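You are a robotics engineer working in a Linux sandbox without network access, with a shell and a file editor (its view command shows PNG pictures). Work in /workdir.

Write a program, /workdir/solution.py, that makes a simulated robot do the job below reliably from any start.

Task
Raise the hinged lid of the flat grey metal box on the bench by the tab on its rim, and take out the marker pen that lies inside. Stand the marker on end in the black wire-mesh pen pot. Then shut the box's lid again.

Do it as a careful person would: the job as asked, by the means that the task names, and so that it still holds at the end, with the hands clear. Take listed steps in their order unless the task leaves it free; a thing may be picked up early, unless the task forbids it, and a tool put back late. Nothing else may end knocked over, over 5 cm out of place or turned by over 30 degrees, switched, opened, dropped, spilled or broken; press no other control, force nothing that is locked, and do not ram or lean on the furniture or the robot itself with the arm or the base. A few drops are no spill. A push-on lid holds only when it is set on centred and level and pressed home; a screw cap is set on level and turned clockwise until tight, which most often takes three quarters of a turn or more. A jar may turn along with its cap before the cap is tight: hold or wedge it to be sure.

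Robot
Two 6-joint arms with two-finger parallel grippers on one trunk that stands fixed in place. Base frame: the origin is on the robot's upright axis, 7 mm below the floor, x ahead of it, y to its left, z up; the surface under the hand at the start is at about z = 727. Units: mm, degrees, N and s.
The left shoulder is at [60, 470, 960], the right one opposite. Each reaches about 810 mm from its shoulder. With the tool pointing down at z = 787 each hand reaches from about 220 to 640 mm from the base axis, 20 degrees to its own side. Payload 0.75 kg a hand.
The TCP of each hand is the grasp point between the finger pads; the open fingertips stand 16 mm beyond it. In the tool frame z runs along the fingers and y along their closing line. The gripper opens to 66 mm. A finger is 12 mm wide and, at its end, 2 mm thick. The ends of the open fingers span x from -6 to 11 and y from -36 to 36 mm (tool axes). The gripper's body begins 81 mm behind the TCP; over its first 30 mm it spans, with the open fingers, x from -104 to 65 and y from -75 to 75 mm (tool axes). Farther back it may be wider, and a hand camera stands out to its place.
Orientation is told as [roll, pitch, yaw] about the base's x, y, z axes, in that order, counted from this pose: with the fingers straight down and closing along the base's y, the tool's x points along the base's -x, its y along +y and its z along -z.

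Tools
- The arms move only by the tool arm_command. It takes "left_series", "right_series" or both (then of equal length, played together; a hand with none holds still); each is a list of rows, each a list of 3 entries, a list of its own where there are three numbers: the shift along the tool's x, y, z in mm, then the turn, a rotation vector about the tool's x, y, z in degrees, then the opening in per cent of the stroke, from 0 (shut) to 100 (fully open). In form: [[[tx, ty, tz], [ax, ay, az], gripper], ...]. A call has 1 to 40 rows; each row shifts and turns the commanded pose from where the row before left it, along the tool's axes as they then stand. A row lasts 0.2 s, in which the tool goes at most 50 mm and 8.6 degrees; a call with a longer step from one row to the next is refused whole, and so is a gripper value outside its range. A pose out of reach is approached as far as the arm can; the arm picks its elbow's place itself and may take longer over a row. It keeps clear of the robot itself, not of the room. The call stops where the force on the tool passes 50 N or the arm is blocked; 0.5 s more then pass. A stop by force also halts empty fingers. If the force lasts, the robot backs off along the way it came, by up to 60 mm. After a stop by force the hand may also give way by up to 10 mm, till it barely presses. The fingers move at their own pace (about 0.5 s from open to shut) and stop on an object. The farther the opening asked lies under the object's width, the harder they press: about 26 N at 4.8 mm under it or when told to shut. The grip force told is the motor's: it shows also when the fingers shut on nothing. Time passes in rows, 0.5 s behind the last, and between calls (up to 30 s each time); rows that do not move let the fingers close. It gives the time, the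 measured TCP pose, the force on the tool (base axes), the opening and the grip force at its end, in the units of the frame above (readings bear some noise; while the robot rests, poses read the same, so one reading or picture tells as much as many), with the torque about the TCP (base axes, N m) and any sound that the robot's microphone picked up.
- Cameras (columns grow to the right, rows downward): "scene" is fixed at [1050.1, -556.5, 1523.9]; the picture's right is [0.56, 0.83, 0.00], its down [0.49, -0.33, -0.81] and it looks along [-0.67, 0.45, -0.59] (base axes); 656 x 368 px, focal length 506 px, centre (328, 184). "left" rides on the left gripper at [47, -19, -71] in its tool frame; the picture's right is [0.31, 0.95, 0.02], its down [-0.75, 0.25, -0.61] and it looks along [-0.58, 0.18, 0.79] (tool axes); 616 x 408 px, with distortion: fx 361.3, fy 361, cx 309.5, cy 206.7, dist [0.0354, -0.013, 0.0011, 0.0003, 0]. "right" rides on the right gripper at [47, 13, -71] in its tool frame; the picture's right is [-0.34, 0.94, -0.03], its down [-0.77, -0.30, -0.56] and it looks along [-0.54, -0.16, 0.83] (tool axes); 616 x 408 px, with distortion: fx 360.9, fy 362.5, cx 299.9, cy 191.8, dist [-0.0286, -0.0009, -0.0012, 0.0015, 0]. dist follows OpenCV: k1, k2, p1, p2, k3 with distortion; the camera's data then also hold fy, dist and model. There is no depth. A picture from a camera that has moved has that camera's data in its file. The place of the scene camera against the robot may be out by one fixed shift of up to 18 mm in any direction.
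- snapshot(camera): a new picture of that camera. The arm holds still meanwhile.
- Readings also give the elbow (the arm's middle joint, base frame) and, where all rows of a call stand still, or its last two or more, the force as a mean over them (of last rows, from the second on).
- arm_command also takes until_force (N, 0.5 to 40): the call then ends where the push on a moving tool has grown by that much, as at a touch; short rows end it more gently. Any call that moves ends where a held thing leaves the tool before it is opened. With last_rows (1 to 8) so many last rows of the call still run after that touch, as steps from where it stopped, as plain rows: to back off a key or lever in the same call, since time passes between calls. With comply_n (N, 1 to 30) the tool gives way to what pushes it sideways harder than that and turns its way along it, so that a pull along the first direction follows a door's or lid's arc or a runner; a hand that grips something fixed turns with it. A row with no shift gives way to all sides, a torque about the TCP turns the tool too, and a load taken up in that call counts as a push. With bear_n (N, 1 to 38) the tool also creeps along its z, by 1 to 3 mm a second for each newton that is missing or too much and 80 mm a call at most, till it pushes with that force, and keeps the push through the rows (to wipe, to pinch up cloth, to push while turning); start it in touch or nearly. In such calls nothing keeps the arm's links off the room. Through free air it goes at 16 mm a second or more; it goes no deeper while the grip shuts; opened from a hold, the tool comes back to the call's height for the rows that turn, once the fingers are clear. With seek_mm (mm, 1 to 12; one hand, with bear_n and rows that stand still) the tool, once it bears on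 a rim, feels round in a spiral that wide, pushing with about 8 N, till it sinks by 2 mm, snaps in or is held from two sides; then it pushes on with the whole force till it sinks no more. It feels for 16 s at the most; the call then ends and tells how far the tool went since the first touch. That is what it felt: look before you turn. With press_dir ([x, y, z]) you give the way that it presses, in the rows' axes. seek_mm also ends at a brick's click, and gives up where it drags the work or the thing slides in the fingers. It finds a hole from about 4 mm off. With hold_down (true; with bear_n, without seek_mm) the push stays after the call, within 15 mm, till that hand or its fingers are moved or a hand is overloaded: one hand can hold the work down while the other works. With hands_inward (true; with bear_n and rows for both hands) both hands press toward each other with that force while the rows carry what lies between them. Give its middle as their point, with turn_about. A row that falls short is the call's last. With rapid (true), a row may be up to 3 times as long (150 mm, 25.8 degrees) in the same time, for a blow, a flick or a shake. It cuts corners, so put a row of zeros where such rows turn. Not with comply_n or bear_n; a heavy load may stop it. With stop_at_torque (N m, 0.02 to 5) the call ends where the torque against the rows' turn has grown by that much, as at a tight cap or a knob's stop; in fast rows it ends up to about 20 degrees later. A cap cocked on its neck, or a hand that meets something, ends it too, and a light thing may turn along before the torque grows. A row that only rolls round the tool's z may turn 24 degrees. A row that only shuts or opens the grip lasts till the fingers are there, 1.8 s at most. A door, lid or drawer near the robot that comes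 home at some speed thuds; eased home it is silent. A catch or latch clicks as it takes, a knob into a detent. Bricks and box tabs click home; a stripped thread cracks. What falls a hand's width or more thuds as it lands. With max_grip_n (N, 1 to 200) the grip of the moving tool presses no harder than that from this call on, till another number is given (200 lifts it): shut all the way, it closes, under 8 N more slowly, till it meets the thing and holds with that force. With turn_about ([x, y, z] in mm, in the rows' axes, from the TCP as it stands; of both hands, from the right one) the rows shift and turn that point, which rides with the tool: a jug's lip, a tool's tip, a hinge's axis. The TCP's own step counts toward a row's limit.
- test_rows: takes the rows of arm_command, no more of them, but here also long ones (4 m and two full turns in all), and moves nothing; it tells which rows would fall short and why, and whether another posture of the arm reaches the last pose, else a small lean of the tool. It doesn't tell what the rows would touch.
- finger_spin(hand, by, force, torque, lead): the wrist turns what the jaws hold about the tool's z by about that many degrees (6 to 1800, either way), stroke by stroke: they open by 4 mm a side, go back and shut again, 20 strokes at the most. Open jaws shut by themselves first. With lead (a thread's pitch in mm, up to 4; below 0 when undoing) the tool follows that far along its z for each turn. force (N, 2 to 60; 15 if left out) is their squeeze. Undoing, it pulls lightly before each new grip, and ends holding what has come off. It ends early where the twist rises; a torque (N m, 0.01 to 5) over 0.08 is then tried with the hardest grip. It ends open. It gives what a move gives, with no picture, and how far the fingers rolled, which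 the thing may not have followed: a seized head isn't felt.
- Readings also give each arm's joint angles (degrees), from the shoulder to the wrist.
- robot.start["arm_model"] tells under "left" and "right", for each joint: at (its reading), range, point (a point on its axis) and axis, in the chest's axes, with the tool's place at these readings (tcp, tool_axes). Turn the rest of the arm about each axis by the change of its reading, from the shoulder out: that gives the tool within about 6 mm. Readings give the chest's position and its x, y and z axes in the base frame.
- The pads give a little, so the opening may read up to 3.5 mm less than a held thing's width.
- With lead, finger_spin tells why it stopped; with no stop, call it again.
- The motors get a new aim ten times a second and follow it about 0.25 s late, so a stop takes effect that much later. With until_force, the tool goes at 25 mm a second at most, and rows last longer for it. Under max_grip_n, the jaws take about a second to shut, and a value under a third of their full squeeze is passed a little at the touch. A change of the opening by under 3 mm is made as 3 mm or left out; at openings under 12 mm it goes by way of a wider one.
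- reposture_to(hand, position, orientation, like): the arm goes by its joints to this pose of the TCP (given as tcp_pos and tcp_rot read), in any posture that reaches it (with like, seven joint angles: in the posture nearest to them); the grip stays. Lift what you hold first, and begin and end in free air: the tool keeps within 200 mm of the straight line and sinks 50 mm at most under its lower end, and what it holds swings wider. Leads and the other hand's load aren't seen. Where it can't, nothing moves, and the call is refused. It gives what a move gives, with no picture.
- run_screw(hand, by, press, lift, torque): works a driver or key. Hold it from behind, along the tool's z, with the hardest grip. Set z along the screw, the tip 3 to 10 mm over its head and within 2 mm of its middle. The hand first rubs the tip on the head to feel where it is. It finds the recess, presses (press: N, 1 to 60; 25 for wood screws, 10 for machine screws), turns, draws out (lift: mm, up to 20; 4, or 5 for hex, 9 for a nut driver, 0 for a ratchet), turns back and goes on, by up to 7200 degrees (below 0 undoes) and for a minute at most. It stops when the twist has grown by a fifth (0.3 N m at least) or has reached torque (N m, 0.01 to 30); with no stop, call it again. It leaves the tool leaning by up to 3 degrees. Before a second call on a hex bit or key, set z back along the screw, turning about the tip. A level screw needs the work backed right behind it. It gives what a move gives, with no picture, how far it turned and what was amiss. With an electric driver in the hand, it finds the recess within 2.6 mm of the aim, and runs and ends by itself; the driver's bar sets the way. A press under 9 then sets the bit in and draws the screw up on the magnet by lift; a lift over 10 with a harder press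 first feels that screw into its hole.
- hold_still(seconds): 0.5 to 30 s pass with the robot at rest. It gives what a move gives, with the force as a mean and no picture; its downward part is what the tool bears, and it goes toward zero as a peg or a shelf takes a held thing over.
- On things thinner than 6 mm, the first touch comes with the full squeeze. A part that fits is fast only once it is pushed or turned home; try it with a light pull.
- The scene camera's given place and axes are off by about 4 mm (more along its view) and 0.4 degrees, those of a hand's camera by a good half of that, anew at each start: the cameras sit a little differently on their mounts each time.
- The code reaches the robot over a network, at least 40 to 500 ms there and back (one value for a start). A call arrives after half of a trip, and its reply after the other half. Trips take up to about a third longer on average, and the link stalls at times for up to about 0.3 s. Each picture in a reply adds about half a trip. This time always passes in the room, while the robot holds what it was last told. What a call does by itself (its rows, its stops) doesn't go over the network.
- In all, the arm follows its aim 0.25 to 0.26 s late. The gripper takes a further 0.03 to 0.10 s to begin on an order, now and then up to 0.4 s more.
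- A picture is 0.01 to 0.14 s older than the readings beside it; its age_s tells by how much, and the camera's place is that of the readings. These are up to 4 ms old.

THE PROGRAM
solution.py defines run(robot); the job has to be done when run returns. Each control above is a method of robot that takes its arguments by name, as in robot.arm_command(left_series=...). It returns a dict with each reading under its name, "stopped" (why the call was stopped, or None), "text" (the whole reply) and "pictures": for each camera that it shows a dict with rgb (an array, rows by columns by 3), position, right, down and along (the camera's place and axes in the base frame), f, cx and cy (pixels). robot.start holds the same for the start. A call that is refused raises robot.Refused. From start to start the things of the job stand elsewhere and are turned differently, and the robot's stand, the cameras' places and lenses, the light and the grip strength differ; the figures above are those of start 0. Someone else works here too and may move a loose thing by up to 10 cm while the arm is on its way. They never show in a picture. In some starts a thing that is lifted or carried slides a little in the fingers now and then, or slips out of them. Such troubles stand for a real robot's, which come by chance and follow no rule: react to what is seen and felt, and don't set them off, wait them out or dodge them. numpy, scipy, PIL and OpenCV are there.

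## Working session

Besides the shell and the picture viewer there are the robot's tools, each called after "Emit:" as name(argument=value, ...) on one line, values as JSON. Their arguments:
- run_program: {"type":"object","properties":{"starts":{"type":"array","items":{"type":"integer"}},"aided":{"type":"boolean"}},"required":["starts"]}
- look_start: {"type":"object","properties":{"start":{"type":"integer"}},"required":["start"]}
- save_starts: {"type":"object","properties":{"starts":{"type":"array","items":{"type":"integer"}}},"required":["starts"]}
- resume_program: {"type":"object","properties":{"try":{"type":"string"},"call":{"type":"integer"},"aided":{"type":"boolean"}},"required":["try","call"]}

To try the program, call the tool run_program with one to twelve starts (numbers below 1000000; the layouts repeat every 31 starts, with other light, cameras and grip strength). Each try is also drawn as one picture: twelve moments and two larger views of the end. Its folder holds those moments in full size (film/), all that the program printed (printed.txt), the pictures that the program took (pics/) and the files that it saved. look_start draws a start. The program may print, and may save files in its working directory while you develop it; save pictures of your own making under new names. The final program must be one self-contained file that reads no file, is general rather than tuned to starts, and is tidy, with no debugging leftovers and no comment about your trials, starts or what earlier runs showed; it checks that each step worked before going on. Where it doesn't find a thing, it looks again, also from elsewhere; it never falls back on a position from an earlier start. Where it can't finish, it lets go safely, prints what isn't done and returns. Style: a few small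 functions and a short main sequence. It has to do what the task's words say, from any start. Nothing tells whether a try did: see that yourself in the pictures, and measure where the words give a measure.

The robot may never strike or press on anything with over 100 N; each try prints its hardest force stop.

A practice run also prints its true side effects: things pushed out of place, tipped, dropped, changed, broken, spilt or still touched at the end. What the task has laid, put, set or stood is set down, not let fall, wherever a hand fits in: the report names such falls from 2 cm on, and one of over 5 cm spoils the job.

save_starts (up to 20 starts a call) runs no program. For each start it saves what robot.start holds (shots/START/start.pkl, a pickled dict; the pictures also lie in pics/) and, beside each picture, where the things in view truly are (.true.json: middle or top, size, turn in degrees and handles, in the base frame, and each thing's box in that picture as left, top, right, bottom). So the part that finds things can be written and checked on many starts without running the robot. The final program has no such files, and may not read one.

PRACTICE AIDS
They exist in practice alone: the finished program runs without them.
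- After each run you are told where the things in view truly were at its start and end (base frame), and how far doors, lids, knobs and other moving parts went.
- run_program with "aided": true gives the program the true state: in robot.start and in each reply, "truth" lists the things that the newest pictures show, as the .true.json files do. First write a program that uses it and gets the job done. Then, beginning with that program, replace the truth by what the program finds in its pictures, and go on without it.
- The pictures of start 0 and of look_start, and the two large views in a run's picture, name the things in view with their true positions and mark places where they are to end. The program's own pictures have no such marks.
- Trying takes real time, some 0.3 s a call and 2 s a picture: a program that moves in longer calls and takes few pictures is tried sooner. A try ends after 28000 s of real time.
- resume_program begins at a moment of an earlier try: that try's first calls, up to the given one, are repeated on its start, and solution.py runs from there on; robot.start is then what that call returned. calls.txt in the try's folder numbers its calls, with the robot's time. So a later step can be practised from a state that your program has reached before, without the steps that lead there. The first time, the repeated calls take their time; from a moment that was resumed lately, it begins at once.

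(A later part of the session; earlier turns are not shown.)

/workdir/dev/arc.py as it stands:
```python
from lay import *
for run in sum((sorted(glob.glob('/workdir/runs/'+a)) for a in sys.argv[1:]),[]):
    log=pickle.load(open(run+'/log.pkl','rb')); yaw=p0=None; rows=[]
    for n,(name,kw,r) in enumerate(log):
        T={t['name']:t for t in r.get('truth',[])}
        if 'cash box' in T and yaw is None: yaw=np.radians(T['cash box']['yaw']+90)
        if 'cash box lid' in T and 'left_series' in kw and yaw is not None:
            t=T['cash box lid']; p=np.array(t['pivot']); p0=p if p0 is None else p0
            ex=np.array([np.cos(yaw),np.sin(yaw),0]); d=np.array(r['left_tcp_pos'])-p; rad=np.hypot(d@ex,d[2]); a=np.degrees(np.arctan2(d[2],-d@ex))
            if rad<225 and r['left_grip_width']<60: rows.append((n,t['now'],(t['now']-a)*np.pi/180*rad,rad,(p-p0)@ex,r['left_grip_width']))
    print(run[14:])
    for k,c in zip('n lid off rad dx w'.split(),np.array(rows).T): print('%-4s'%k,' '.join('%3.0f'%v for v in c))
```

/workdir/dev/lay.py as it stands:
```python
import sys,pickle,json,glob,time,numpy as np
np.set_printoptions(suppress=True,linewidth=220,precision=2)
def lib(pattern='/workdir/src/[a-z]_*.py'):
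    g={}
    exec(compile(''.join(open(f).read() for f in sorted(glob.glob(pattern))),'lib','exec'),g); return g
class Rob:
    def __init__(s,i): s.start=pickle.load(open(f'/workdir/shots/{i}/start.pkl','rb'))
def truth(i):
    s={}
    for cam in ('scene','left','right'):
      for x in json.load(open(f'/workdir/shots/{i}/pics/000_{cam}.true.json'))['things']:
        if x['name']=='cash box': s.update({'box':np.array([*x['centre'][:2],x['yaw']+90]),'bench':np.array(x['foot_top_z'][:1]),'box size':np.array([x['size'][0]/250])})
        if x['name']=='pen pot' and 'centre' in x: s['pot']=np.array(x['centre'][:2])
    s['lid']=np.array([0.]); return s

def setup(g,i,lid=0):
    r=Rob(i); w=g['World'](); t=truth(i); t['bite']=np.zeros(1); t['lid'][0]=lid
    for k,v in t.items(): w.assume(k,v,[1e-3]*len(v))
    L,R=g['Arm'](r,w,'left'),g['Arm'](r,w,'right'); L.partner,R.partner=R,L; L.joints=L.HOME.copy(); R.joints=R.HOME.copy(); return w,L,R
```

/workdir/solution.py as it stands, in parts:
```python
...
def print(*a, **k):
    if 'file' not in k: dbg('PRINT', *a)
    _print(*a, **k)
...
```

Emit:
run_program(starts=[124,125,126,129,131,132,133,134,136,137], aided=true)

```text
start 124: the program ran to its end; ended at 252 s after 97 calls; force stops 0; side effects: none; picture: runs/031_start124/film.png
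truly, at the start (base frame, mm): cash box lid middle [415.0, 23.0, 800.0], turned to -0.0 degrees (shut 0.0, open 105.0); pen pot top [349.0, -207.0, 731.0], turned -8.0 degrees; pen pot middle [349.0, -207.0, 776.0], turned -8.0 degrees; cash box middle [419.0, 23.0, 753.0], turned -87.0 degrees; orange carrying handle middle [462.0, -368.0, 797.0], turned to -0.0 degrees (shut 0.0, open 95.0); craft case lid middle [453.0, -374.0, 786.0], turned to -0.0 degrees (shut 0.0, open 112.0); orange clasp middle [407.0, -405.0, 770.0], turned to -0.0 degrees (shut 0.0, open 80.0); craft case middle [452.0, -375.0, 753.0], turned -56.0 degrees; card trimming middle [583.0, -278.0, 729.0], turned 71.0 degrees; beige film offcut middle [573.0, -304.0, 727.0], its own corners [[564.0, -291.0, 727.0], [570.0, -320.0, 727.0], [583.0, -317.0, 727.0], [577.0, -288.0, 727.0]], 100% lying open; card trimming middle [600.0, -265.0, 729.0], turned 36.0 degrees; pink film offcut middle [580.0, -335.0, 727.0], its own corners [[573.0, -328.0, 727.0], [576.0, -344.0, 727.0], [587.0, -342.0, 727.0], [583.0, -326.0, 727.0]], 100% lying open; card trimming middle [599.0, -302.0, 729.0], turned -15.0 degrees; card trimming middle [611.0, -287.0, 729.0], turned -46.0 degrees; green film offcut middle [613.0, -295.0, 728.0], its own corners [[593.0, -278.0, 728.0], [606.0, -318.0, 727.0], [632.0, -312.0, 729.0], [619.0, -270.0, 727.0]], 100% lying open; card trimming middle [605.0, -315.0, 729.0], turned -12.0 degrees
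truly, at the end (base frame, mm): cash box lid middle [418.0, 19.0, 800.0], turned to -0.0 degrees (shut 0.0, open 105.0); marker pen middle [352.0, -210.0, 798.0], turned 93.0 degrees; orange carrying handle middle [462.0, -368.0, 797.0], turned to -0.0 degrees (shut 0.0, open 95.0); craft case lid middle [453.0, -374.0, 786.0], turned to -0.0 degrees (shut 0.0, open 112.0); craft case middle [452.0, -375.0, 753.0], turned -56.0 degrees; pen pot middle [349.0, -207.0, 776.0], turned -8.0 degrees
truly, parts that move: cash box lid turns from 0 (shut) to 105 (open) degrees: -0 at the start, -0 to 105 on the way, -0 at the end; orange carrying handle turns from 0 (shut) to 95 (open) degrees: -0 at the start, -0 to -0 on the way, -0 at the end; craft case lid turns from 0 (shut) to 112 (open) degrees: -0 at the start, -0 to -0 on the way, -0 at the end; orange clasp turns from 0 (shut) to 80 (open) degrees: -0 at the start, -0 to -0 on the way, -0 at the end

start 125: the program ran to its end; ended at 242 s after 99 calls; force stops 0; side effects: none; picture: runs/031_start125/film.png
truly, at the start (base frame, mm): cash box lid middle [386.0, 14.0, 802.0], turned to -0.0 degrees (shut 0.0, open 105.0); pen pot middle [312.0, -215.0, 778.0], turned -123.0 degrees; orange clasp middle [378.0, -388.0, 773.0], turned to -0.0 degrees (shut 0.0, open 80.0); orange carrying handle middle [431.0, -428.0, 800.0], turned to -0.0 degrees (shut 0.0, open 95.0); craft case lid middle [422.0, -422.0, 789.0], turned to -0.0 degrees (shut 0.0, open 112.0); cash box middle [390.0, 15.0, 755.0], turned -86.0 degrees; craft case middle [421.0, -421.0, 755.0], turned -127.0 degrees; card trimming middle [556.0, -319.0, 731.0], turned 65.0 degrees; beige film offcut middle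 [544.0, -343.0, 730.0], its own corners [[535.0, -329.0, 730.0], [538.0, -358.0, 730.0], [552.0, -357.0, 730.0], [549.0, -328.0, 730.0]], 100% lying open; card trimming middle [575.0, -308.0, 732.0], turned 29.0 degrees; pink film offcut middle [546.0, -375.0, 730.0], its own corners [[540.0, -367.0, 730.0], [542.0, -384.0, 730.0], [552.0, -383.0, 730.0], [551.0, -366.0, 730.0]], 100% lying open; card trimming middle [569.0, -345.0, 732.0], turned -19.0 degrees; card trimming middle [583.0, -331.0, 732.0], turned -53.0 degrees; green film offcut middle [584.0, -339.0, 731.0], its own corners [[567.0, -319.0, 732.0], [574.0, -361.0, 730.0], [600.0, -358.0, 734.0], [593.0, -315.0, 730.0]], 100% lying open; card trimming middle [575.0, -355.0, 732.0], turned -59.0 degrees; cream film offcut middle [550.0, -396.0, 735.0], its own corners [[564.0, -397.0, 732.0], [543.0, -386.0, 735.0], [543.0, -391.0, 742.0], [562.0, -401.0, 740.0]], 86% lying open
truly, at the end (base frame, mm): cash box lid middle [392.0, 13.0, 802.0], turned to -0.0 degrees (shut 0.0, open 105.0); marker pen middle [315.0, -219.0, 801.0], turned -40.0 degrees; pen pot top [311.0, -216.0, 733.0], turned -124.0 degrees; orange carrying handle middle [431.0, -428.0, 800.0], turned to -0.0 degrees (shut 0.0, open 95.0); craft case lid middle [422.0, -422.0, 789.0], turned to -0.0 degrees (shut 0.0, open 112.0); orange clasp middle [378.0, -388.0, 773.0], turned to -0.0 degrees (shut 0.0, open 80.0); craft case middle [421.0, -421.0, 755.0], turned -127.0 degrees; pen pot middle [311.0, -216.0, 778.0], turned -124.0 degrees
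truly, parts that move: cash box lid turns from 0 (shut) to 105 (open) degrees: -0 at the start, -0 to 105 on the way, -0 at the end; orange clasp turns from 0 (shut) to 80 (open) degrees: -0 at the start, -0 to -0 on the way, -0 at the end; orange carrying handle turns from 0 (shut) to 95 (open) degrees: -0 at the start, -0 to -0 on the way, -0 at the end; craft case lid turns from 0 (shut) to 112 (open) degrees: -0 at the start, -0 to -0 on the way, -0 at the end

start 126: the program ran to its end; ended at 267 s after 102 calls; force stops 0; side effects: none; picture: runs/031_start126/film.png
truly, at the start (base frame, mm): cash box lid middle [398.0, 43.0, 785.0], turned to -0.0 degrees (shut 0.0, open 105.0); pen pot middle [302.0, -258.0, 762.0], turned 86.0 degrees; cash box middle [402.0, 43.0, 739.0], turned -81.0 degrees; orange carrying handle middle [468.0, -378.0, 783.0], turned to -0.0 degrees (shut 0.0, open 95.0); orange clasp middle [402.0, -381.0, 756.0], turned to -0.0 degrees (shut 0.0, open 80.0); craft case lid middle [457.0, -378.0, 772.0], turned to -0.0 degrees (shut 0.0, open 112.0); craft case middle [455.0, -378.0, 739.0], turned -87.0 degrees; card trimming middle [546.0, -308.0, 715.0], turned 65.0 degrees; card trimming middle [565.0, -297.0, 715.0], turned 30.0 degrees; beige film offcut middle [534.0, -332.0, 713.0], its own corners [[526.0, -319.0, 713.0], [529.0, -348.0, 713.0], [543.0, -346.0, 713.0], [539.0, -317.0, 713.0]], 100% lying open; card trimming middle [560.0, -333.0, 715.0], turned -21.0 degrees; card trimming middle [574.0, -320.0, 715.0], turned -52.0 degrees; green film offcut middle [574.0, -327.0, 714.0], its own corners [[557.0, -308.0, 714.0], [565.0, -350.0, 713.0], [591.0, -347.0, 716.0], [583.0, -303.0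, 713.0]], 100% lying open; card trimming middle [565.0, -347.0, 716.0], turned -19.0 degrees; coral blossom sprig middle [690.0, -54.0, 752.0], turned -17.0 degrees; card trimming middle [551.0, -368.0, 715.0], turned -24.0 degrees
truly, at the end (base frame, mm): cash box lid middle [403.0, 39.0, 785.0], turned to -0.0 degrees (shut 0.0, open 105.0); marker pen middle [306.0, -256.0, 785.0], turned -29.0 degrees; orange carrying handle middle [468.0, -378.0, 783.0], turned to -0.0 degrees (shut 0.0, open 95.0); craft case lid middle [457.0, -378.0, 772.0], turned to -0.0 degrees (shut 0.0, open 112.0); orange clasp middle [402.0, -381.0, 756.0], turned to -0.0 degrees (shut 0.0, open 80.0); pen pot middle [302.0, -258.0, 762.0], turned 86.0 degrees; craft case middle [455.0, -378.0, 739.0], turned -87.0 degrees
truly, parts that move: cash box lid turns from 0 (shut) to 105 (open) degrees: -0 at the start, -0 to 105 on the way, -0 at the end; orange carrying handle turns from 0 (shut) to 95 (open) degrees: -0 at the start, -0 to -0 on the way, -0 at the end; orange clasp turns from 0 (shut) to 80 (open) degrees: -0 at the start, -0 to -0 on the way, -0 at the end; craft case lid turns from 0 (shut) to 112 (open) degrees: -0 at the start, -0 to -0 on the way, -0 at the end

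start 129: the program ran to its end; ended at 293 s after 112 calls; force stops 0; side effects: none; picture: runs/031_start129/film.png
truly, at the start (base frame, mm): cash box lid middle [378.0, 95.0, 782.0], turned to -0.0 degrees (shut 0.0, open 105.0); pen pot top [338.0, -174.0, 717.0], turned 6.0 degrees; cash box middle [382.0, 95.0, 737.0], turned -82.0 degrees; pen pot middle [338.0, -174.0, 762.0], turned 6.0 degrees; orange carrying handle middle [444.0, -292.0, 783.0], turned to -0.0 degrees (shut 0.0, open 95.0); craft case lid middle [438.0, -301.0, 772.0], turned to -0.0 degrees (shut 0.0, open 112.0); white blossom sprig middle [687.0, 144.0, 750.0], turned 60.0 degrees; coral blossom sprig middle [669.0, 69.0, 751.0], turned -9.0 degrees; torn carton flap middle [606.0, 369.0, 714.0], turned -59.0 degrees; cream flower tub middle [697.0, 114.0, 758.0], turned -64.0 degrees; piece of cardboard middle [678.0, 302.0, 714.0], turned -83.0 degrees; lobed leaf sprig middle [718.0, 61.0, 788.0], turned -11.0 degrees; orange clasp middle [408.0, -348.0, 756.0], turned to -0.0 degrees (shut 0.0, open 80.0); craft case middle [437.0, -302.0, 739.0], turned -32.0 degrees; short foliage bunch middle [715.0, 157.0, 728.0], turned -64.0 degrees; lilac blossom sprig middle [733.0, 139.0, 764.0], turned -54.0 degrees
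truly, at the end (base frame, mm): cash box lid middle [384.0, 96.0, 782.0], turned to -0.0 degrees (shut 0.0, open 105.0); marker pen middle [343.0, -155.0, 784.0], turned 103.0 degrees; orange carrying handle middle [444.0, -292.0, 783.0], turned to -0.0 degrees (shut 0.0, open 95.0); craft case lid middle [438.0, -301.0, 772.0], turned to -0.0 degrees (shut 0.0, open 112.0); orange clasp middle [408.0, -348.0, 756.0], turned to -0.0 degrees (shut 0.0, open 80.0); craft case middle [437.0, -302.0, 739.0], turned -32.0 degrees
truly, parts that move: cash box lid turns from 0 (shut) to 105 (open) degrees: -0 at the start, -0 to 105 on the way, -0 at the end; orange carrying handle turns from 0 (shut) to 95 (open) degrees: -0 at the start, -0 to -0 on the way, -0 at the end; craft case lid turns from 0 (shut) to 112 (open) degrees: -0 at the start, -0 to -0 on the way, -0 at the end; orange clasp turns from 0 (shut) to 80 (open) degrees: -0 at the start, -0 to -0 on the way, -0 at the end
trying to stand the marker in the pot: the marker has moved

start 131: the program ran to its end; ended at 241 s after 96 calls; force stops 0; side effects: none; picture: runs/031_start131/film.png
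truly, at the start (base frame, mm): cash box lid middle [420.0, 18.0, 801.0], turned to -0.0 degrees (shut 0.0, open 105.0); pen pot top [333.0, -219.0, 731.0], turned -107.0 degrees; cash box middle [424.0, 18.0, 753.0], turned -91.0 degrees; pen pot middle [333.0, -219.0, 776.0], turned -107.0 degrees; orange carrying handle middle [402.0, -403.0, 797.0], turned to -0.0 degrees (shut 0.0, open 95.0); orange clasp middle [347.0, -367.0, 770.0], turned to -0.0 degrees (shut 0.0, open 80.0); craft case lid middle [393.0, -398.0, 786.0], turned to -0.0 degrees (shut 0.0, open 112.0); craft case middle [391.0, -397.0, 753.0], turned -124.0 degrees; card trimming middle [529.0, -311.0, 729.0], turned 61.0 degrees; beige film offcut middle [516.0, -334.0, 727.0], its own corners [[508.0, -320.0, 727.0], [509.0, -349.0, 727.0], [523.0, -349.0, 727.0], [522.0, -319.0, 727.0]], 100% lying open; card trimming middle [549.0, -301.0, 729.0], turned 25.0 degrees; pink film offcut middle [516.0, -366.0, 727.0], its own corners [[510.0, -358.0, 727.0], [511.0, -375.0, 727.0], [522.0, -374.0, 727.0], [521.0, -358.0, 727.0]], 100% lying open; card trimming middle [541.0, -337.0, 729.0], turned -25.0 degrees; cream film offcut middle [519.0, -388.0, 732.0], its own corners [[532.0, -390.0, 729.0], [513.0, -377.0, 732.0], [512.0, -382.0, 739.0], [530.0, -394.0, 737.0]], 86% lying open; card trimming middle [556.0, -325.0, 729.0], turned -57.0 degrees; green film offcut middle [556.0, -333.0, 728.0], its own corners [[540.0, -312.0, 728.0], [545.0, -355.0, 727.0], [571.0, -353.0, 729.0], [567.0, -309.0, 727.0]], 100% lying open
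truly, at the end (base frame, mm): cash box lid middle [420.0, 18.0, 801.0], turned to -0.0 degrees (shut 0.0, open 105.0); marker pen middle [339.0, -215.0, 798.0], turned 102.0 degrees; orange carrying handle middle [402.0, -403.0, 797.0], turned to -0.0 degrees (shut 0.0, open 95.0); craft case lid middle [393.0, -398.0, 786.0], turned to -0.0 degrees (shut 0.0, open 112.0); orange clasp middle [347.0, -367.0, 770.0], turned to -0.0 degrees (shut 0.0, open 80.0); craft case middle [391.0, -397.0, 753.0], turned -124.0 degrees; pen pot middle [333.0, -219.0, 776.0], turned -107.0 degrees; cream film offcut middle [519.0, -388.0, 732.0], its own corners [[532.0, -390.0, 729.0], [513.0, -377.0, 732.0], [512.0, -382.0, 739.0], [530.0, -394.0, 737.0]], 86% lying open
truly, parts that move: cash box lid turns from 0 (shut) to 105 (open) degrees: -0 at the start, -0 to 105 on the way, -0 at the end; orange carrying handle turns from 0 (shut) to 95 (open) degrees: -0 at the start, -0 to -0 on the way, -0 at the end; orange clasp turns from 0 (shut) to 80 (open) degrees: -0 at the start, -0 to -0 on the way, -0 at the end; craft case lid turns from 0 (shut) to 112 (open) degrees: -0 at the start, -0 to -0 on the way, -0 at the end

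start 132: the program ran to its end; ended at 253 s after 95 calls; force stops 0; side effects: none; picture: runs/031_start132/film.png
truly, at the start (base frame, mm): cash box lid middle [426.0, 60.0, 790.0], turned to -0.0 degrees (shut 0.0, open 105.0); pen pot middle [326.0, -153.0, 765.0], turned -138.0 degrees; cash box middle [430.0, 59.0, 742.0], turned -107.0 degrees; orange carrying handle middle [480.0, -359.0, 786.0], turned to -0.0 degrees (shut 0.0, open 95.0); craft case lid middle [471.0, -364.0, 775.0], turned to -0.0 degrees (shut 0.0, open 112.0); orange clasp middle [421.0, -389.0, 759.0], turned to -0.0 degrees (shut 0.0, open 80.0); craft case middle [469.0, -365.0, 742.0], turned -63.0 degrees; card trimming middle [585.0, -259.0, 718.0], turned 67.0 degrees; beige film offcut middle [574.0, -284.0, 716.0], its own corners [[566.0, -271.0, 716.0], [570.0, -300.0, 716.0], [583.0, -298.0, 716.0], [579.0, -269.0, 716.0]], 100% lying open; card trimming middle [604.0, -247.0, 718.0], turned 32.0 degrees
truly, at the end (base frame, mm): cash box lid middle [432.0, 59.0, 790.0], turned to -0.0 degrees (shut 0.0, open 105.0); marker pen middle [332.0, -151.0, 788.0], turned 95.0 degrees; orange carrying handle middle [480.0, -359.0, 786.0], turned to -0.0 degrees (shut 0.0, open 95.0); craft case lid middle [471.0, -364.0, 775.0], turned to -0.0 degrees (shut 0.0, open 112.0); craft case middle [469.0, -365.0, 742.0], turned -63.0 degrees
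truly, parts that move: cash box lid turns from 0 (shut) to 105 (open) degrees: -0 at the start, -0 to 105 on the way, -0 at the end; orange carrying handle turns from 0 (shut) to 95 (open) degrees: -0 at the start, -0 to -0 on the way, -0 at the end; craft case lid turns from 0 (shut) to 112 (open) degrees: -0 at the start, -0 to -0 on the way, -0 at the end; orange clasp turns from 0 (shut) to 80 (open) degrees: -0 at the start, -0 to -0 on the way, -0 at the end

start 133: the program ran to its end; ended at 241 s after 95 calls; force stops 0; side effects: none; picture: runs/031_start133/film.png
truly, at the start (base frame, mm): cash box lid middle [436.0, 94.0, 798.0], turned to -0.0 degrees (shut 0.0, open 105.0); pen pot top [264.0, -112.0, 726.0], turned 123.0 degrees; pen pot middle [264.0, -112.0, 771.0], turned 123.0 degrees; cash box middle [440.0, 95.0, 749.0], turned -81.0 degrees; piece of cardboard middle [707.0, 263.0, 723.0], turned -90.0 degrees
truly, at the end (base frame, mm): cash box lid middle [438.0, 94.0, 798.0], turned to -0.0 degrees (shut 0.0, open 105.0); marker pen middle [269.0, -118.0, 794.0], turned 48.0 degrees; orange carrying handle middle [521.0, -357.0, 792.0], turned to -0.0 degrees (shut 0.0, open 95.0); orange clasp middle [466.0, -394.0, 765.0], turned to -0.0 degrees (shut 0.0, open 80.0); craft case lid middle [512.0, -363.0, 781.0], turned to -0.0 degrees (shut 0.0, open 112.0); craft case middle [511.0, -364.0, 748.0], turned -56.0 degrees
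truly, parts that move: cash box lid turns from 0 (shut) to 105 (open) degrees: -0 at the start, -0 to 105 on the way, -0 at the end; orange clasp turns from 0 (shut) to 80 (open) degrees: -0 at the start, -0 to -0 on the way, -0 at the end; craft case lid turns from 0 (shut) to 112 (open) degrees: -0 at the start, -0 to -0 on the way, -0 at the end; orange carrying handle turns from 0 (shut) to 95 (open) degrees: -0 at the start, -0 to -0 on the way, -0 at the end

start 134: the program ran to its end; ended at 248 s after 99 calls; force stops 0; side effects: none; picture: runs/031_start134/film.png
truly, at the start (base frame, mm): cash box lid middle [382.0, 25.0, 804.0], turned to -0.0 degrees (shut 0.0, open 105.0); cash box middle [386.0, 25.0, 755.0], turned -86.0 degrees; pen pot middle [252.0, -333.0, 776.0], turned 60.0 degrees; orange carrying handle middle [401.0, -424.0, 797.0], turned to -0.0 degrees (shut 0.0, open 95.0); craft case lid middle [396.0, -433.0, 786.0], turned to -0.0 degrees (shut 0.0, open 112.0); card trimming middle [529.0, -317.0, 729.0], turned 67.0 degrees; craft case middle [395.0, -435.0, 753.0], turned -30.0 degrees; beige film offcut middle [518.0, -342.0, 727.0], its own corners [[510.0, -329.0, 727.0], [514.0, -358.0, 727.0], [527.0, -356.0, 727.0], [523.0, -327.0, 727.0]], 100% lying open; card trimming middle [548.0, -306.0, 729.0], turned 31.0 degrees; orange clasp middle [368.0, -481.0, 770.0], turned to -0.0 degrees (shut 0.0, open 80.0)
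truly, at the end (base frame, mm): cash box lid middle [382.0, 24.0, 804.0], turned to -0.0 degrees (shut 0.0, open 105.0); marker pen middle [244.0, -338.0, 799.0], turned -65.0 degrees; orange carrying handle middle [401.0, -424.0, 797.0], turned to -0.0 degrees (shut 0.0, open 95.0); craft case lid middle [396.0, -433.0, 786.0], turned to -0.0 degrees (shut 0.0, open 112.0); orange clasp middle [368.0, -481.0, 770.0], turned to -0.0 degrees (shut 0.0, open 80.0); pen pot middle [252.0, -333.0, 776.0], turned 60.0 degrees; craft case middle [395.0, -435.0, 753.0], turned -30.0 degrees; cream film offcut middle [527.0, -395.0, 732.0], its own corners [[541.0, -396.0, 730.0], [520.0, -385.0, 732.0], [520.0, -390.0, 739.0], [539.0, -400.0, 737.0]], 86% lying open
truly, parts that move: cash box lid turns from 0 (shut) to 105 (open) degrees: -0 at the start, -0 to 105 on the way, -0 at the end; orange carrying handle turns from 0 (shut) to 95 (open) degrees: -0 at the start, -0 to -0 on the way, -0 at the end; craft case lid turns from 0 (shut) to 112 (open) degrees: -0 at the start, -0 to -0 on the way, -0 at the end; orange clasp turns from 0 (shut) to 80 (open) degrees: -0 at the start, -0 to -0 on the way, -0 at the end

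start 136: the program ran to its end; ended at 285 s after 115 calls; force stops 0; side effects: none; picture: runs/031_start136/film.png
truly, at the start (base frame, mm): cash box lid middle [409.0, -26.0, 807.0], turned to -0.0 degrees (shut 0.0, open 105.0); pen pot middle [318.0, -370.0, 777.0], turned 120.0 degrees; orange carrying handle middle [432.0, -436.0, 798.0], turned to -0.0 degrees (shut 0.0, open 95.0); craft case lid middle [422.0, -432.0, 787.0], turned to -0.0 degrees (shut 0.0, open 112.0); orange clasp middle [371.0, -411.0, 771.0], turned to -0.0 degrees (shut 0.0, open 80.0); cash box middle [413.0, -25.0, 756.0], turned -81.0 degrees; craft case middle [421.0, -431.0, 754.0], turned -112.0 degrees; beige film offcut middle [518.0, -384.0, 728.0], its own corners [[510.0, -370.0, 728.0], [512.0, -400.0, 728.0], [526.0, -399.0, 728.0], [523.0, -369.0, 728.0]], 100% lying open; card trimming middle [530.0, -360.0, 729.0], turned 63.0 degrees; card trimming middle [550.0, -350.0, 730.0], turned 28.0 degrees; pink film offcut middle [519.0, -416.0, 728.0], its own corners [[513.0, -408.0, 728.0], [515.0, -425.0, 728.0], [525.0, -424.0, 728.0], [524.0, -407.0, 728.0]], 100% lying open; cream film offcut middle [523.0, -438.0, 733.0], its own corners [[537.0, -440.0, 730.0], [517.0, -427.0, 733.0], [516.0, -432.0, 740.0], [535.0, -443.0, 738.0]], 86% lying open; card trimming middle [543.0, -387.0, 729.0], turned -22.0 degrees; card trimming middle [533.0, -421.0, 730.0], turned -26.0 degrees; card trimming middle [557.0, -373.0, 730.0], turned -54.0 degrees; green film offcut middle [558.0, -381.0, 728.0], its own corners [[541.0, -361.0, 729.0], [548.0, -403.0, 728.0], [574.0, -401.0, 730.0], [568.0, -357.0, 728.0]], 100% lying open
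truly, at the end (base frame, mm): cash box lid middle [409.0, -26.0, 807.0], turned to -0.0 degrees (shut 0.0, open 105.0); marker pen middle [316.0, -373.0, 799.0], turned 2.0 degrees; pen pot top [318.0, -370.0, 732.0], turned 120.0 degrees; orange carrying handle middle [432.0, -436.0, 798.0], turned to -0.0 degrees (shut 0.0, open 95.0); craft case lid middle [422.0, -432.0, 787.0], turned to -0.0 degrees (shut 0.0, open 112.0); orange clasp middle [371.0, -411.0, 771.0], turned to -0.0 degrees (shut 0.0, open 80.0); pen pot middle [318.0, -370.0, 777.0], turned 120.0 degrees; craft case middle [421.0, -431.0, 754.0], turned -112.0 degrees
truly, parts that move: cash box lid turns from 0 (shut) to 105 (open) degrees: -0 at the start, -0 to 105 on the way, -0 at the end; orange carrying handle turns from 0 (shut) to 95 (open) degrees: -0 at the start, -0 to -0 on the way, -0 at the end; craft case lid turns from 0 (shut) to 112 (open) degrees: -0 at the start, -0 to -0 on the way, -0 at the end; orange clasp turns from 0 (shut) to 80 (open) degrees: -0 at the start, -0 to -0 on the way, -0 at the end
trying to stand the marker in the pot: the arm did not get there

start 137: the program ran to its end; ended at 265 s after 103 calls; force stops 0; side effects: none; picture: runs/031_start137/film.png
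truly, at the start (base frame, mm): cash box lid middle [399.0, 43.0, 799.0], turned to -0.0 degrees (shut 0.0, open 105.0); pen pot top [361.0, -224.0, 732.0], turned -21.0 degrees; pen pot middle [361.0, -224.0, 777.0], turned -21.0 degrees; orange clasp middle [377.0, -372.0, 771.0], turned to -0.0 degrees (shut 0.0, open 80.0); orange carrying handle middle [436.0, -402.0, 798.0], turned to -0.0 degrees (shut 0.0, open 95.0); cash box middle [403.0, 43.0, 753.0], turned -102.0 degrees; craft case lid middle [426.0, -397.0, 787.0], turned to -0.0 degrees (shut 0.0, open 112.0); craft case middle [425.0, -396.0, 754.0], turned -117.0 degrees; card trimming middle [535.0, -308.0, 729.0], turned 66.0 degrees; beige film offcut middle [523.0, -332.0, 728.0], its own corners [[515.0, -318.0, 728.0], [518.0, -348.0, 728.0], [532.0, -346.0, 728.0], [528.0, -317.0, 728.0]], 100% lying open; card trimming middle [554.0, -296.0, 730.0], turned 30.0 degrees; pink film offcut middle [526.0, -364.0, 728.0], its own corners [[520.0, -356.0, 728.0], [522.0, -373.0, 728.0], [533.0, -372.0, 728.0], [531.0, -355.0, 728.0]], 100% lying open; card trimming middle [549.0, -334.0, 730.0], turned -18.0 degrees; card trimming middle [563.0, -320.0, 730.0], turned -52.0 degrees; green film offcut middle [563.0, -327.0, 729.0], its own corners [[546.0, -308.0, 730.0], [554.0, -350.0, 728.0], [580.0, -346.0, 732.0], [572.0, -303.0, 728.0]], 100% lying open; card trimming middle [555.0, -344.0, 730.0], turned -58.0 degrees
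truly, at the end (base frame, mm): cash box lid middle [410.0, 42.0, 799.0], turned to -0.0 degrees (shut 0.0, open 105.0); marker pen middle [365.0, -225.0, 799.0], turned 135.0 degrees; pen pot top [361.0, -224.0, 732.0], turned -21.0 degrees; orange carrying handle middle [436.0, -402.0, 798.0], turned to -0.0 degrees (shut 0.0, open 95.0); craft case lid middle [426.0, -397.0, 787.0], turned to -0.0 degrees (shut 0.0, open 112.0); orange clasp middle [377.0, -372.0, 771.0], turned to -0.0 degrees (shut 0.0, open 80.0); craft case middle [425.0, -396.0, 754.0], turned -117.0 degrees; pen pot middle [361.0, -224.0, 777.0], turned -21.0 degrees
truly, parts that move: cash box lid turns from 0 (shut) to 105 (open) degrees: -0 at the start, -0 to 105 on the way, -0 at the end; orange clasp turns from 0 (shut) to 80 (open) degrees: -0 at the start, -0 to -0 on the way, -0 at the end; orange carrying handle turns from 0 (shut) to 95 (open) degrees: -0 at the start, -0 to -0 on the way, -0 at the end; craft case lid turns from 0 (shut) to 112 (open) degrees: -0 at the start, -0 to -0 on the way, -0 at the end
```

```bash
cd /workdir/dev && cp ../solution.py sol031.py; python3 arc.py '031*' | grep -E '^(lid)' | sed 's/  */ /g; s/-0/0/g' | python3 -c "
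import sys,numpy as np
print([int(np.abs(np.diff(list(map(int,l.split()[1:])))).max()) for l in sys.stdin])"; cd ..; sh dev/brief.sh '031*' | sed -E 's/ [BMP][[(][^ ]*//g' | grep -v == | cut -c13-560; grep -E "NOTE|PRINT" runs/031_start136/dbg.txt | cut -c1-330
```

```text
[9, 9, 9, 9, 9, 10, 8, 9, 9, 9]
 b78 p77 b76 b86 b79 b85 b60 c-0.2 r1-7 b79 p67 b59 #13L89 c_r70$1 b72 #15L87 c#16:1.2 cy+1z-0 cy+1z+5 p65 p68 #19H63 #20H52 cy-1z+6 p54 p59 #23S69 b75 b67 b75 cbite+1.2 b61 c+3.5 r1-4 b76
 b94 p81 b80 b81 b67 b84 b63 c+1.6 r1-8 b74 p68 b63 #13L75 c_r70$0 b75 #15L77 c#16:1.3 cy-1z-1 cy+3z+6 p68 p70 #19H78 #20H77 cy-3z+8 p54 p58 #23S80 b68 b69 b79 cbite+0.3 b55 c+2.4 r0-4 b74
 b79 p76 b85 b78 b78 b84 b62 c+0.2 r1-6 b79 p65 b61 #13L83 c_r70$1 b84 #15L77 c#16:0.7 b81 #18L77 c#19:0.7 cy-3z-4 cy+2z+2 p62 p67 #22H62 #23H56 cy+6z+4 p50 p59 #26S76 b73 b70 b80 cbite+1.8 b64 c-1.5 r-1-5 b72
) b48! p33! b81 b80 b82 b83 b73 c+0.6 r1-6 b73 p67 b70 #13L75 c_r60$1 b90 #15L59 c#16:0.2 b88 #18L25 
r has moved
1L85 c_r80$41 b88 #23L66 c#24:1.2 cy-1z+5 p69 p75 #27H76 #28H59 cy-2z+1 p57 p57 #31S81 b70 b62 b76 cbite+1.3 b73 c-1.9 r-1-5 b74
 b79 p79 b66 b85 b77 b78 b67 c-0.4 r0-9 b73 p68 b74 #13L81 c_r70$0 b81 #15L73 c#16:1.1 cy+2z-1 cy+1z-3 p56 p59 #19H67 #20H58 cy-2z+0 p49 <62 right right: row 20 (row 20: the arm can't take that pose from this posture;> p58 #23S70 b66 b66 b75 cbite+4.5 b56 c-6.0 r0-7 b79
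 b85 p74 b76 b86 b80 b73 b60 c+1.8 r0-8 b71 p67 b65 #13L71 c_r70$1 b77 #15L67 c#16:1.0 cy+1z-0 cy+1z+6 p64 p66 #19H62 #20H57 cy-0z+3 p51 p62 #23S76 b68 b75 b78 cbite+0.5 b64 c+0.1 r1-6 b79
) b42! p32! b75 b85 b82 b85 b69 c-0.7 r1-6 b80 p76 b75 #13L87 c_r50$2 b82 #15L78 c#16:1.3 cy+2z+1 cy+1z+3 p59 p65 #19H76 #20H77 cy+0z+3 p55 p59 #23S68 b77 b67 b76 cbite+1.6 b58 c+3.6 r2-5 b74
 b82 p72 b77 b78 b78 b72 b72 c+0.1 r1-6 b75 p66 b61 #13L81 c_r70$2 b76 #15L71 c#16:1.1 cy+0z-1 cy+1z+2 p61 p74 #19H.01 #20H71 cy+2z+10 p53 p57 #23S48 b70 b72 b76 cbite+0.2 b67 c+1.8 r0-5 <96 left left: row 5 (row 5: the arm can't take that pose from this posture; sh> b74
) b92 p71 b68 b74 b70 b77 b60 c-0.7 r2-7 b70 p59 b68 #13L85 c_r70$1 b64 #15L77 c#16:1.2 cy-2z-5 cy-1z-2 p56 p65 #19H33 #20H52 cy+3z+7 p47 <59 right right: row 1 (row 1: the arm can't take that pose from this posture; s> <63 right right: row 18 (row 18: the arm can't take that pose from this posture;> <64 right right: row 1 (row 1: the arm can't take that pose from this posture; s> <65 right right: row 1 (row 1: the arm can't take that pose from this posture; s> 
id not get there
4L17 b77 #26L19 b78 #28L35 p55 #30S55 b68 b64 b67 cbite+3.6 b50 c-3.7 r-1-5 b74
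 b93 p79 b79 b85 b77 b81 b74 c+3.3 r1-5 b72 p65 b66 #13L85 c_r70$0 b50! #15L61 c#16:1.0 cy-0z+6 cy+4z+13 p60 p66 #19H60 #20H60 p63 p65 #23H72 #24H47 cy-4z+6 p57 p56 #27S75 b76 b78 b87 cbite+0.6 b65 c+0.4 r0-6 b79
59 149.4 right 3 p [315.6, -361.0, 853.5] q [65, 20, 152, 91, -69, -10] F [2, -1, -1] w 31.8 0.0 NOTE ["right hand out of reach, approached as far as the arm can: row 1 (row 1: the arm can't take that pose from this posture; short by 0.0 mm and 3.0 degrees)"] None
63 166.5 right 37 p [412.2, -266.4, 934.5] q [31, -5, 138, 26, -3, 12] F [-11, -4, 1] w 65.8 0.0 NOTE ["right hand out of reach, approached as far as the arm can: row 18 (row 18: the arm can't take that pose from this posture; short by 3.0 mm and 3.0 degrees)"] None
64 167.4 right 25 p [412.2, -272.8, 929.6] q [30, -5, 138, 19, -1, 19] F [-11, -5, 0] w 65.8 0.1 NOTE ["right hand out of reach, approached as far as the arm can: row 1 (row 1: the arm can't take that pose from this posture; short by 5.0 mm and 1.0 degrees)"] None
65 168.2 right 25 p [412.2, -275.0, 927.8] q [29, -5, 138, 17, 0, 21] F [-12, -5, -1] w 65.8 0.1 NOTE ["right hand out of reach, approached as far as the arm can: row 1 (row 1: the arm can't take that pose from this posture; short by 14.0 mm and 4.0 degrees)"] None
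PRINT trying to stand the marker in the pot: the arm did not get there
```

```bash
cd /workdir; grep -E "can't take" runs/0{18,19,2?,3?}_*/dbg.txt | sed -E "s/runs.//; s/.dbg.txt//; s/ p \[[^]]*\]//; s/ F .*NOTE.*\(row/ row/; s/the arm can't take that pose from this posture; //; s/, /,/g; s/\)\"\] None//" | cut -c1-130; ls -d runs/0{18,19,2?,3?}_* | wc -l; grep -l reposture dev/*.py; grep -h -B3 -A8 "reposture_to(" dev/sol011.py | head -40; grep -h reposture runs/*/calls.txt | wc -l; grep -ih "repost\|refused" runs/*/printed.txt | sort | uniq -c | cut -c1-250 | head
```

```text
025_start29:193 571.2 right 3 q [-26,26,146,-116,-78,5] row 1: short by 0.0 mm and 3.0 degrees
031_start131:62 162.5 right 40 q [8,2,128,-51,-1,18] row 20: short by 10.0 mm and 4.0 degrees
031_start134:96 235.9 left 25 q [66,9,120,10,-1,66] row 5: short by 7.0 mm and 0.0 degrees
031_start136:59 149.4 right 3 q [65,20,152,91,-69,-10] row 1: short by 0.0 mm and 3.0 degrees
031_start136:63 166.5 right 37 q [31,-5,138,26,-3,12] row 18: short by 3.0 mm and 3.0 degrees
031_start136:64 167.4 right 25 q [30,-5,138,19,-1,19] row 1: short by 5.0 mm and 1.0 degrees
031_start136:65 168.2 right 25 q [29,-5,138,17,0,21] row 1: short by 14.0 mm and 4.0 degrees
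68
dev/exp4.py
dev/filt.py
dev/lead.py
dev/sol018.py
dev/sol019.py
dev/sol021.py
dev/sol022.py
dev/sol023.py
dev/sol024.py
dev/sol025.py
dev/sol027.py
dev/sol030.py
dev/sol031.py
dev/wrap.py
26
      1 ['Refused', 'start']
```

```bash
cd /workdir && ls src dev && wc -l src/*.py && cat src/a_*.py src/b_*.py
```

```text
dev:
arc.py
base0.py
brief.sh
build.sh
cal.pkl
cal2.pkl
calls.sh
drift.py
ed.py
exp1.py
exp2.py
exp3.py
exp4.py
filt.py
fits.py
kin.py
lay.py
lead.py
leads.pkl
mont.py
moves.py
per.py
pics.py
pinch.py
pots.py
replay.py
sel.py
show.sh
sol007.py
sol011.py
sol012.py
sol013.py
sol016.py
sol018.py
sol019.py
sol021.py
sol022.py
sol023.py
sol024.py
sol025.py
sol027.py
sol030.py
sol031.py
summ.py
t1.py
t10.py
t11.py
t12.py
t13.py
t14.py
t15.py
t16.py
t17.py
t18.py
t19.py
t2.py
t20.py
t21.py
t22.py
t23.py
t24.py
t25.py
t26.py
t27.py
t28.py
t29.py
t3.py
t30.py
t31.py
t32.py
t33.py
t34.py
t35.py
t36.py
t37.py
t38.py
t39.py
t4.py
t40.py
t41.py
t42.py
t43.py
t44.py
t45.py
t46.py
t47.py
t5.py
t6.py
t7.py
t8.py
t9.py
util.py
vis0.py
wrap.py
x_drop.py
x_touch.py
x_wall.py
z.py

src:
a_geom.py
b_shapes.py
c_vision.py
d_arm.py
e_find.py
f_lid.py
g_marker.py
h_main.py
  107 src/a_geom.py
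   73 src/b_shapes.py
  175 src/c_vision.py
  232 src/d_arm.py
  124 src/e_find.py
  142 src/f_lid.py
  258 src/g_marker.py
   59 src/h_main.py
 1170 total
"""Take the marker out of the lidded box, stand it in the pen pot and shut the box."""
import re
from collections import namedtuple
from contextlib import suppress
from copy import copy, deepcopy
from itertools import accumulate, product

import cv2
import numpy as np
from numpy.linalg import inv, norm
from scipy.linalg import block_diag
from scipy.optimize import least_squares
from scipy.spatial.distance import cdist

# Nominal sizes in mm. The box's axes: x toward the hinge, y along it, z up from the bench.
BODY = (-84, -125, 0), (84, 125, 53)
WALLS = (-83, -124, -999), (83, 124, 999)
LID = (-84, -125, 53.3), (84, 125, 81.3)
TAB = (-97.6, -34.5, 55.5), (-84, 34.5, 62.4)
HINGE = (86, 0, 53.3)
LID_OPEN = 105
POT_RADIUS, POT_HEIGHT = 40, 98
FLOOR = 4
MARKER_RADIUS, MARKER_LENGTH = 9, 135
TRUNK = (-200, -620, 772), (175, 620, 835)
ARM_BERTH = 110
PADS = np.array([2., 0., 9.])
UP = np.array([0., 0., 1.])

Fit = namedtuple('Fit', 'score evidence mean cov')
Marker = namedtuple('Marker', 'score middle axis')
Plan = namedtuple('Plan', 'cost angles')
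Choice = namedtuple('Choice', 'cost grasp angles')
Hold = namedtuple('Hold', 'angles opening')


class Failed(Exception):
    """A step could not be done."""


# ---------------------------------------------------------------- geometry

def pose(shift=(0, 0, 0), turn=(0, 0, 0), about=(0, 0, 0)):
    """Transform that turns (rotation vector, degrees) about a point and then shifts."""
    T = np.eye(4)
    T[:3, :3] = cv2.Rodrigues(np.radians(np.array(turn, float)))[0]
    T[:3, 3] = np.add(shift, about) - T[:3, :3] @ about
    return T


def frame(origin, z, y):
    """Pose with the given z axis, and its y axis as near to y as can be."""
    T, x = pose(origin), unit(np.cross(y, z))
    T[:3, :3] = np.c_[x, np.cross(unit(z), x), unit(z)]
    return T


def turn_of(T):
    return np.degrees(cv2.Rodrigues(T[:3, :3])[0].ravel())


def change(A, B):
    """Shift and turn (base axes) that lead from one pose to another."""
    return np.r_[B[:3, 3] - A[:3, 3], turn_of(B[:3, :3] @ A[:3, :3].T)]


def apply(T, points):
    return np.asarray(points, float) @ T[:3, :3].T + T[:3, 3]


def unit(v):
    return np.asarray(v, float) / norm(v, axis=-1, keepdims=True)


def outline(corners, spacing):
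    """Edge samples along a polyline; each is a point and a second one just beyond it."""
    samples, corners = [], np.array(corners, float)
    for a, b in zip(corners, corners[1:]):
        n = max(1, round(norm(b - a) / spacing))
        samples += [a + np.outer([t, t + 0.01], b - a) / n for t in np.arange(n) + 0.5]
    return np.array(samples)


def rim(block, level, spacing):
    """Edge samples round the bottom (level 0) or top (level 1) of a block."""
    (x0, y0, _), (x1, y1, _) = block
    z = block[level][2]
    return outline([(x0, y0, z), (x1, y0, z), (x1, y1, z), (x0, y1, z), (x0, y0, z)], spacing)


def ring(radius, height):
    return outline([(radius * np.cos(a), radius * np.sin(a), height) for a in np.linspace(0, 2 * np.pi, 40)], 9)


def distance(points, block):
    """Signed distance of points from a block."""
    d = np.maximum(block[0] - points, points - block[1])
    return norm(np.maximum(d, 0), axis=-1) + np.minimum(d.max(-1), 0)


def hidden(points, eye, block):
    """Which points a block hides from the eye, or shows only at a grazing angle."""
    way = unit(eye - points) + 1e-9
    a, b = (np.subtract(block[0], 1) - points) / way, (np.add(block[1], 1) - points) / way
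    return np.maximum(np.minimum(a, b).max(-1), 8) < np.maximum(a, b).min(-1)


# ---------------------------------------------------------------- shapes of the things

def box_pose(s):
    x, y, yaw = s['box']
    return pose((x, y, s['bench'][0]), (0, 0, yaw)) @ np.diag([*s['box size']] * 3 + [1])


def lid_pose(s):
    return box_pose(s) @ pose(turn=(0, s['lid'][0], 0), about=HINGE)


def box_blocks(s):
    return [(box_pose(s), BODY), (lid_pose(s), LID), (lid_pose(s), TAB)]


def free_room(s, other_arm):
    """A function that tells how far points are from the bench, the pot's wall, the box and the rest of the robot."""
    body, lid, bench = inv(box_pose(s)), inv(lid_pose(s)), s['bench'][0]

    def room(points):
        height = points[:, 2] - bench
        wall = np.hypot(norm(points[:, :2] - s['pot'], axis=1) - POT_RADIUS + 1, np.maximum(height - POT_HEIGHT, 0))
        tray = np.maximum(distance(apply(body, points), BODY), -1 - distance(apply(body, points), WALLS))
        return np.min([height, wall - 2, tray, distance(apply(lid, points), LID), distance(points, TRUNK),
                       cdist(points, other_arm).min(1) - ARM_BERTH], axis=0)

    return room


LID_EDGES = np.concatenate([rim(LID, 1, 9), rim(LID, 0, 14), rim(TAB, 1, 6)])
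TAB_EDGES = np.concatenate([rim(TAB, 0, 5), *(outline([(-84, -60, z), (-84, 90, z)], 7) for _, _, z in LID)])
BODY_EDGES = rim(BODY, 1, 9)
POT_EDGES = np.concatenate([ring(POT_RADIUS, POT_HEIGHT - 2), ring(POT_RADIUS - 4, POT_HEIGHT - 2),
                            ring(POT_RADIUS - 1, 2)])


def is_open(s):
    return s['lid'][0] > LID_OPEN / 2


def box_edges(s):
    return np.concatenate([apply(lid_pose(s), LID_EDGES)] + [apply(box_pose(s), BODY_EDGES)] * int(is_open(s)))


def tab_edges(s):
    """The box's edges, with more of them at the tab for a look from close by."""
    return np.concatenate([box_edges(s), apply(lid_pose(s), TAB_EDGES)])


def pot_edges(s):
    return POT_EDGES + np.r_[s['pot'], s['bench']]


def ends_of(middle, axis):
    return np.array([middle + end * MARKER_LENGTH / 2 * axis for end in (-1, 1)])


def finger(sign, width, length, margin=0):
    """Corners of a finger in tool axes: four at its tip, and four so far behind it."""
    return np.array([[(x, sign * (width / 2 + y), 16 - back)
                      for x in (-3 - 0.35 * back - margin, 7 + 0.19 * back + margin)
                      for y in (0.11 * back - margin, 1.7 + 0.48 * back + margin)]
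                     for back in (-margin, length)])


def finger_edges(width):
    edges = []
    for sign in (-1, 1):
        tip, root = finger(sign, width, 36)
        edges += [outline([root[0], tip[0], tip[2], root[2]], 3), outline([tip[3], root[3]], 3)]
    return np.concatenate(edges)
```

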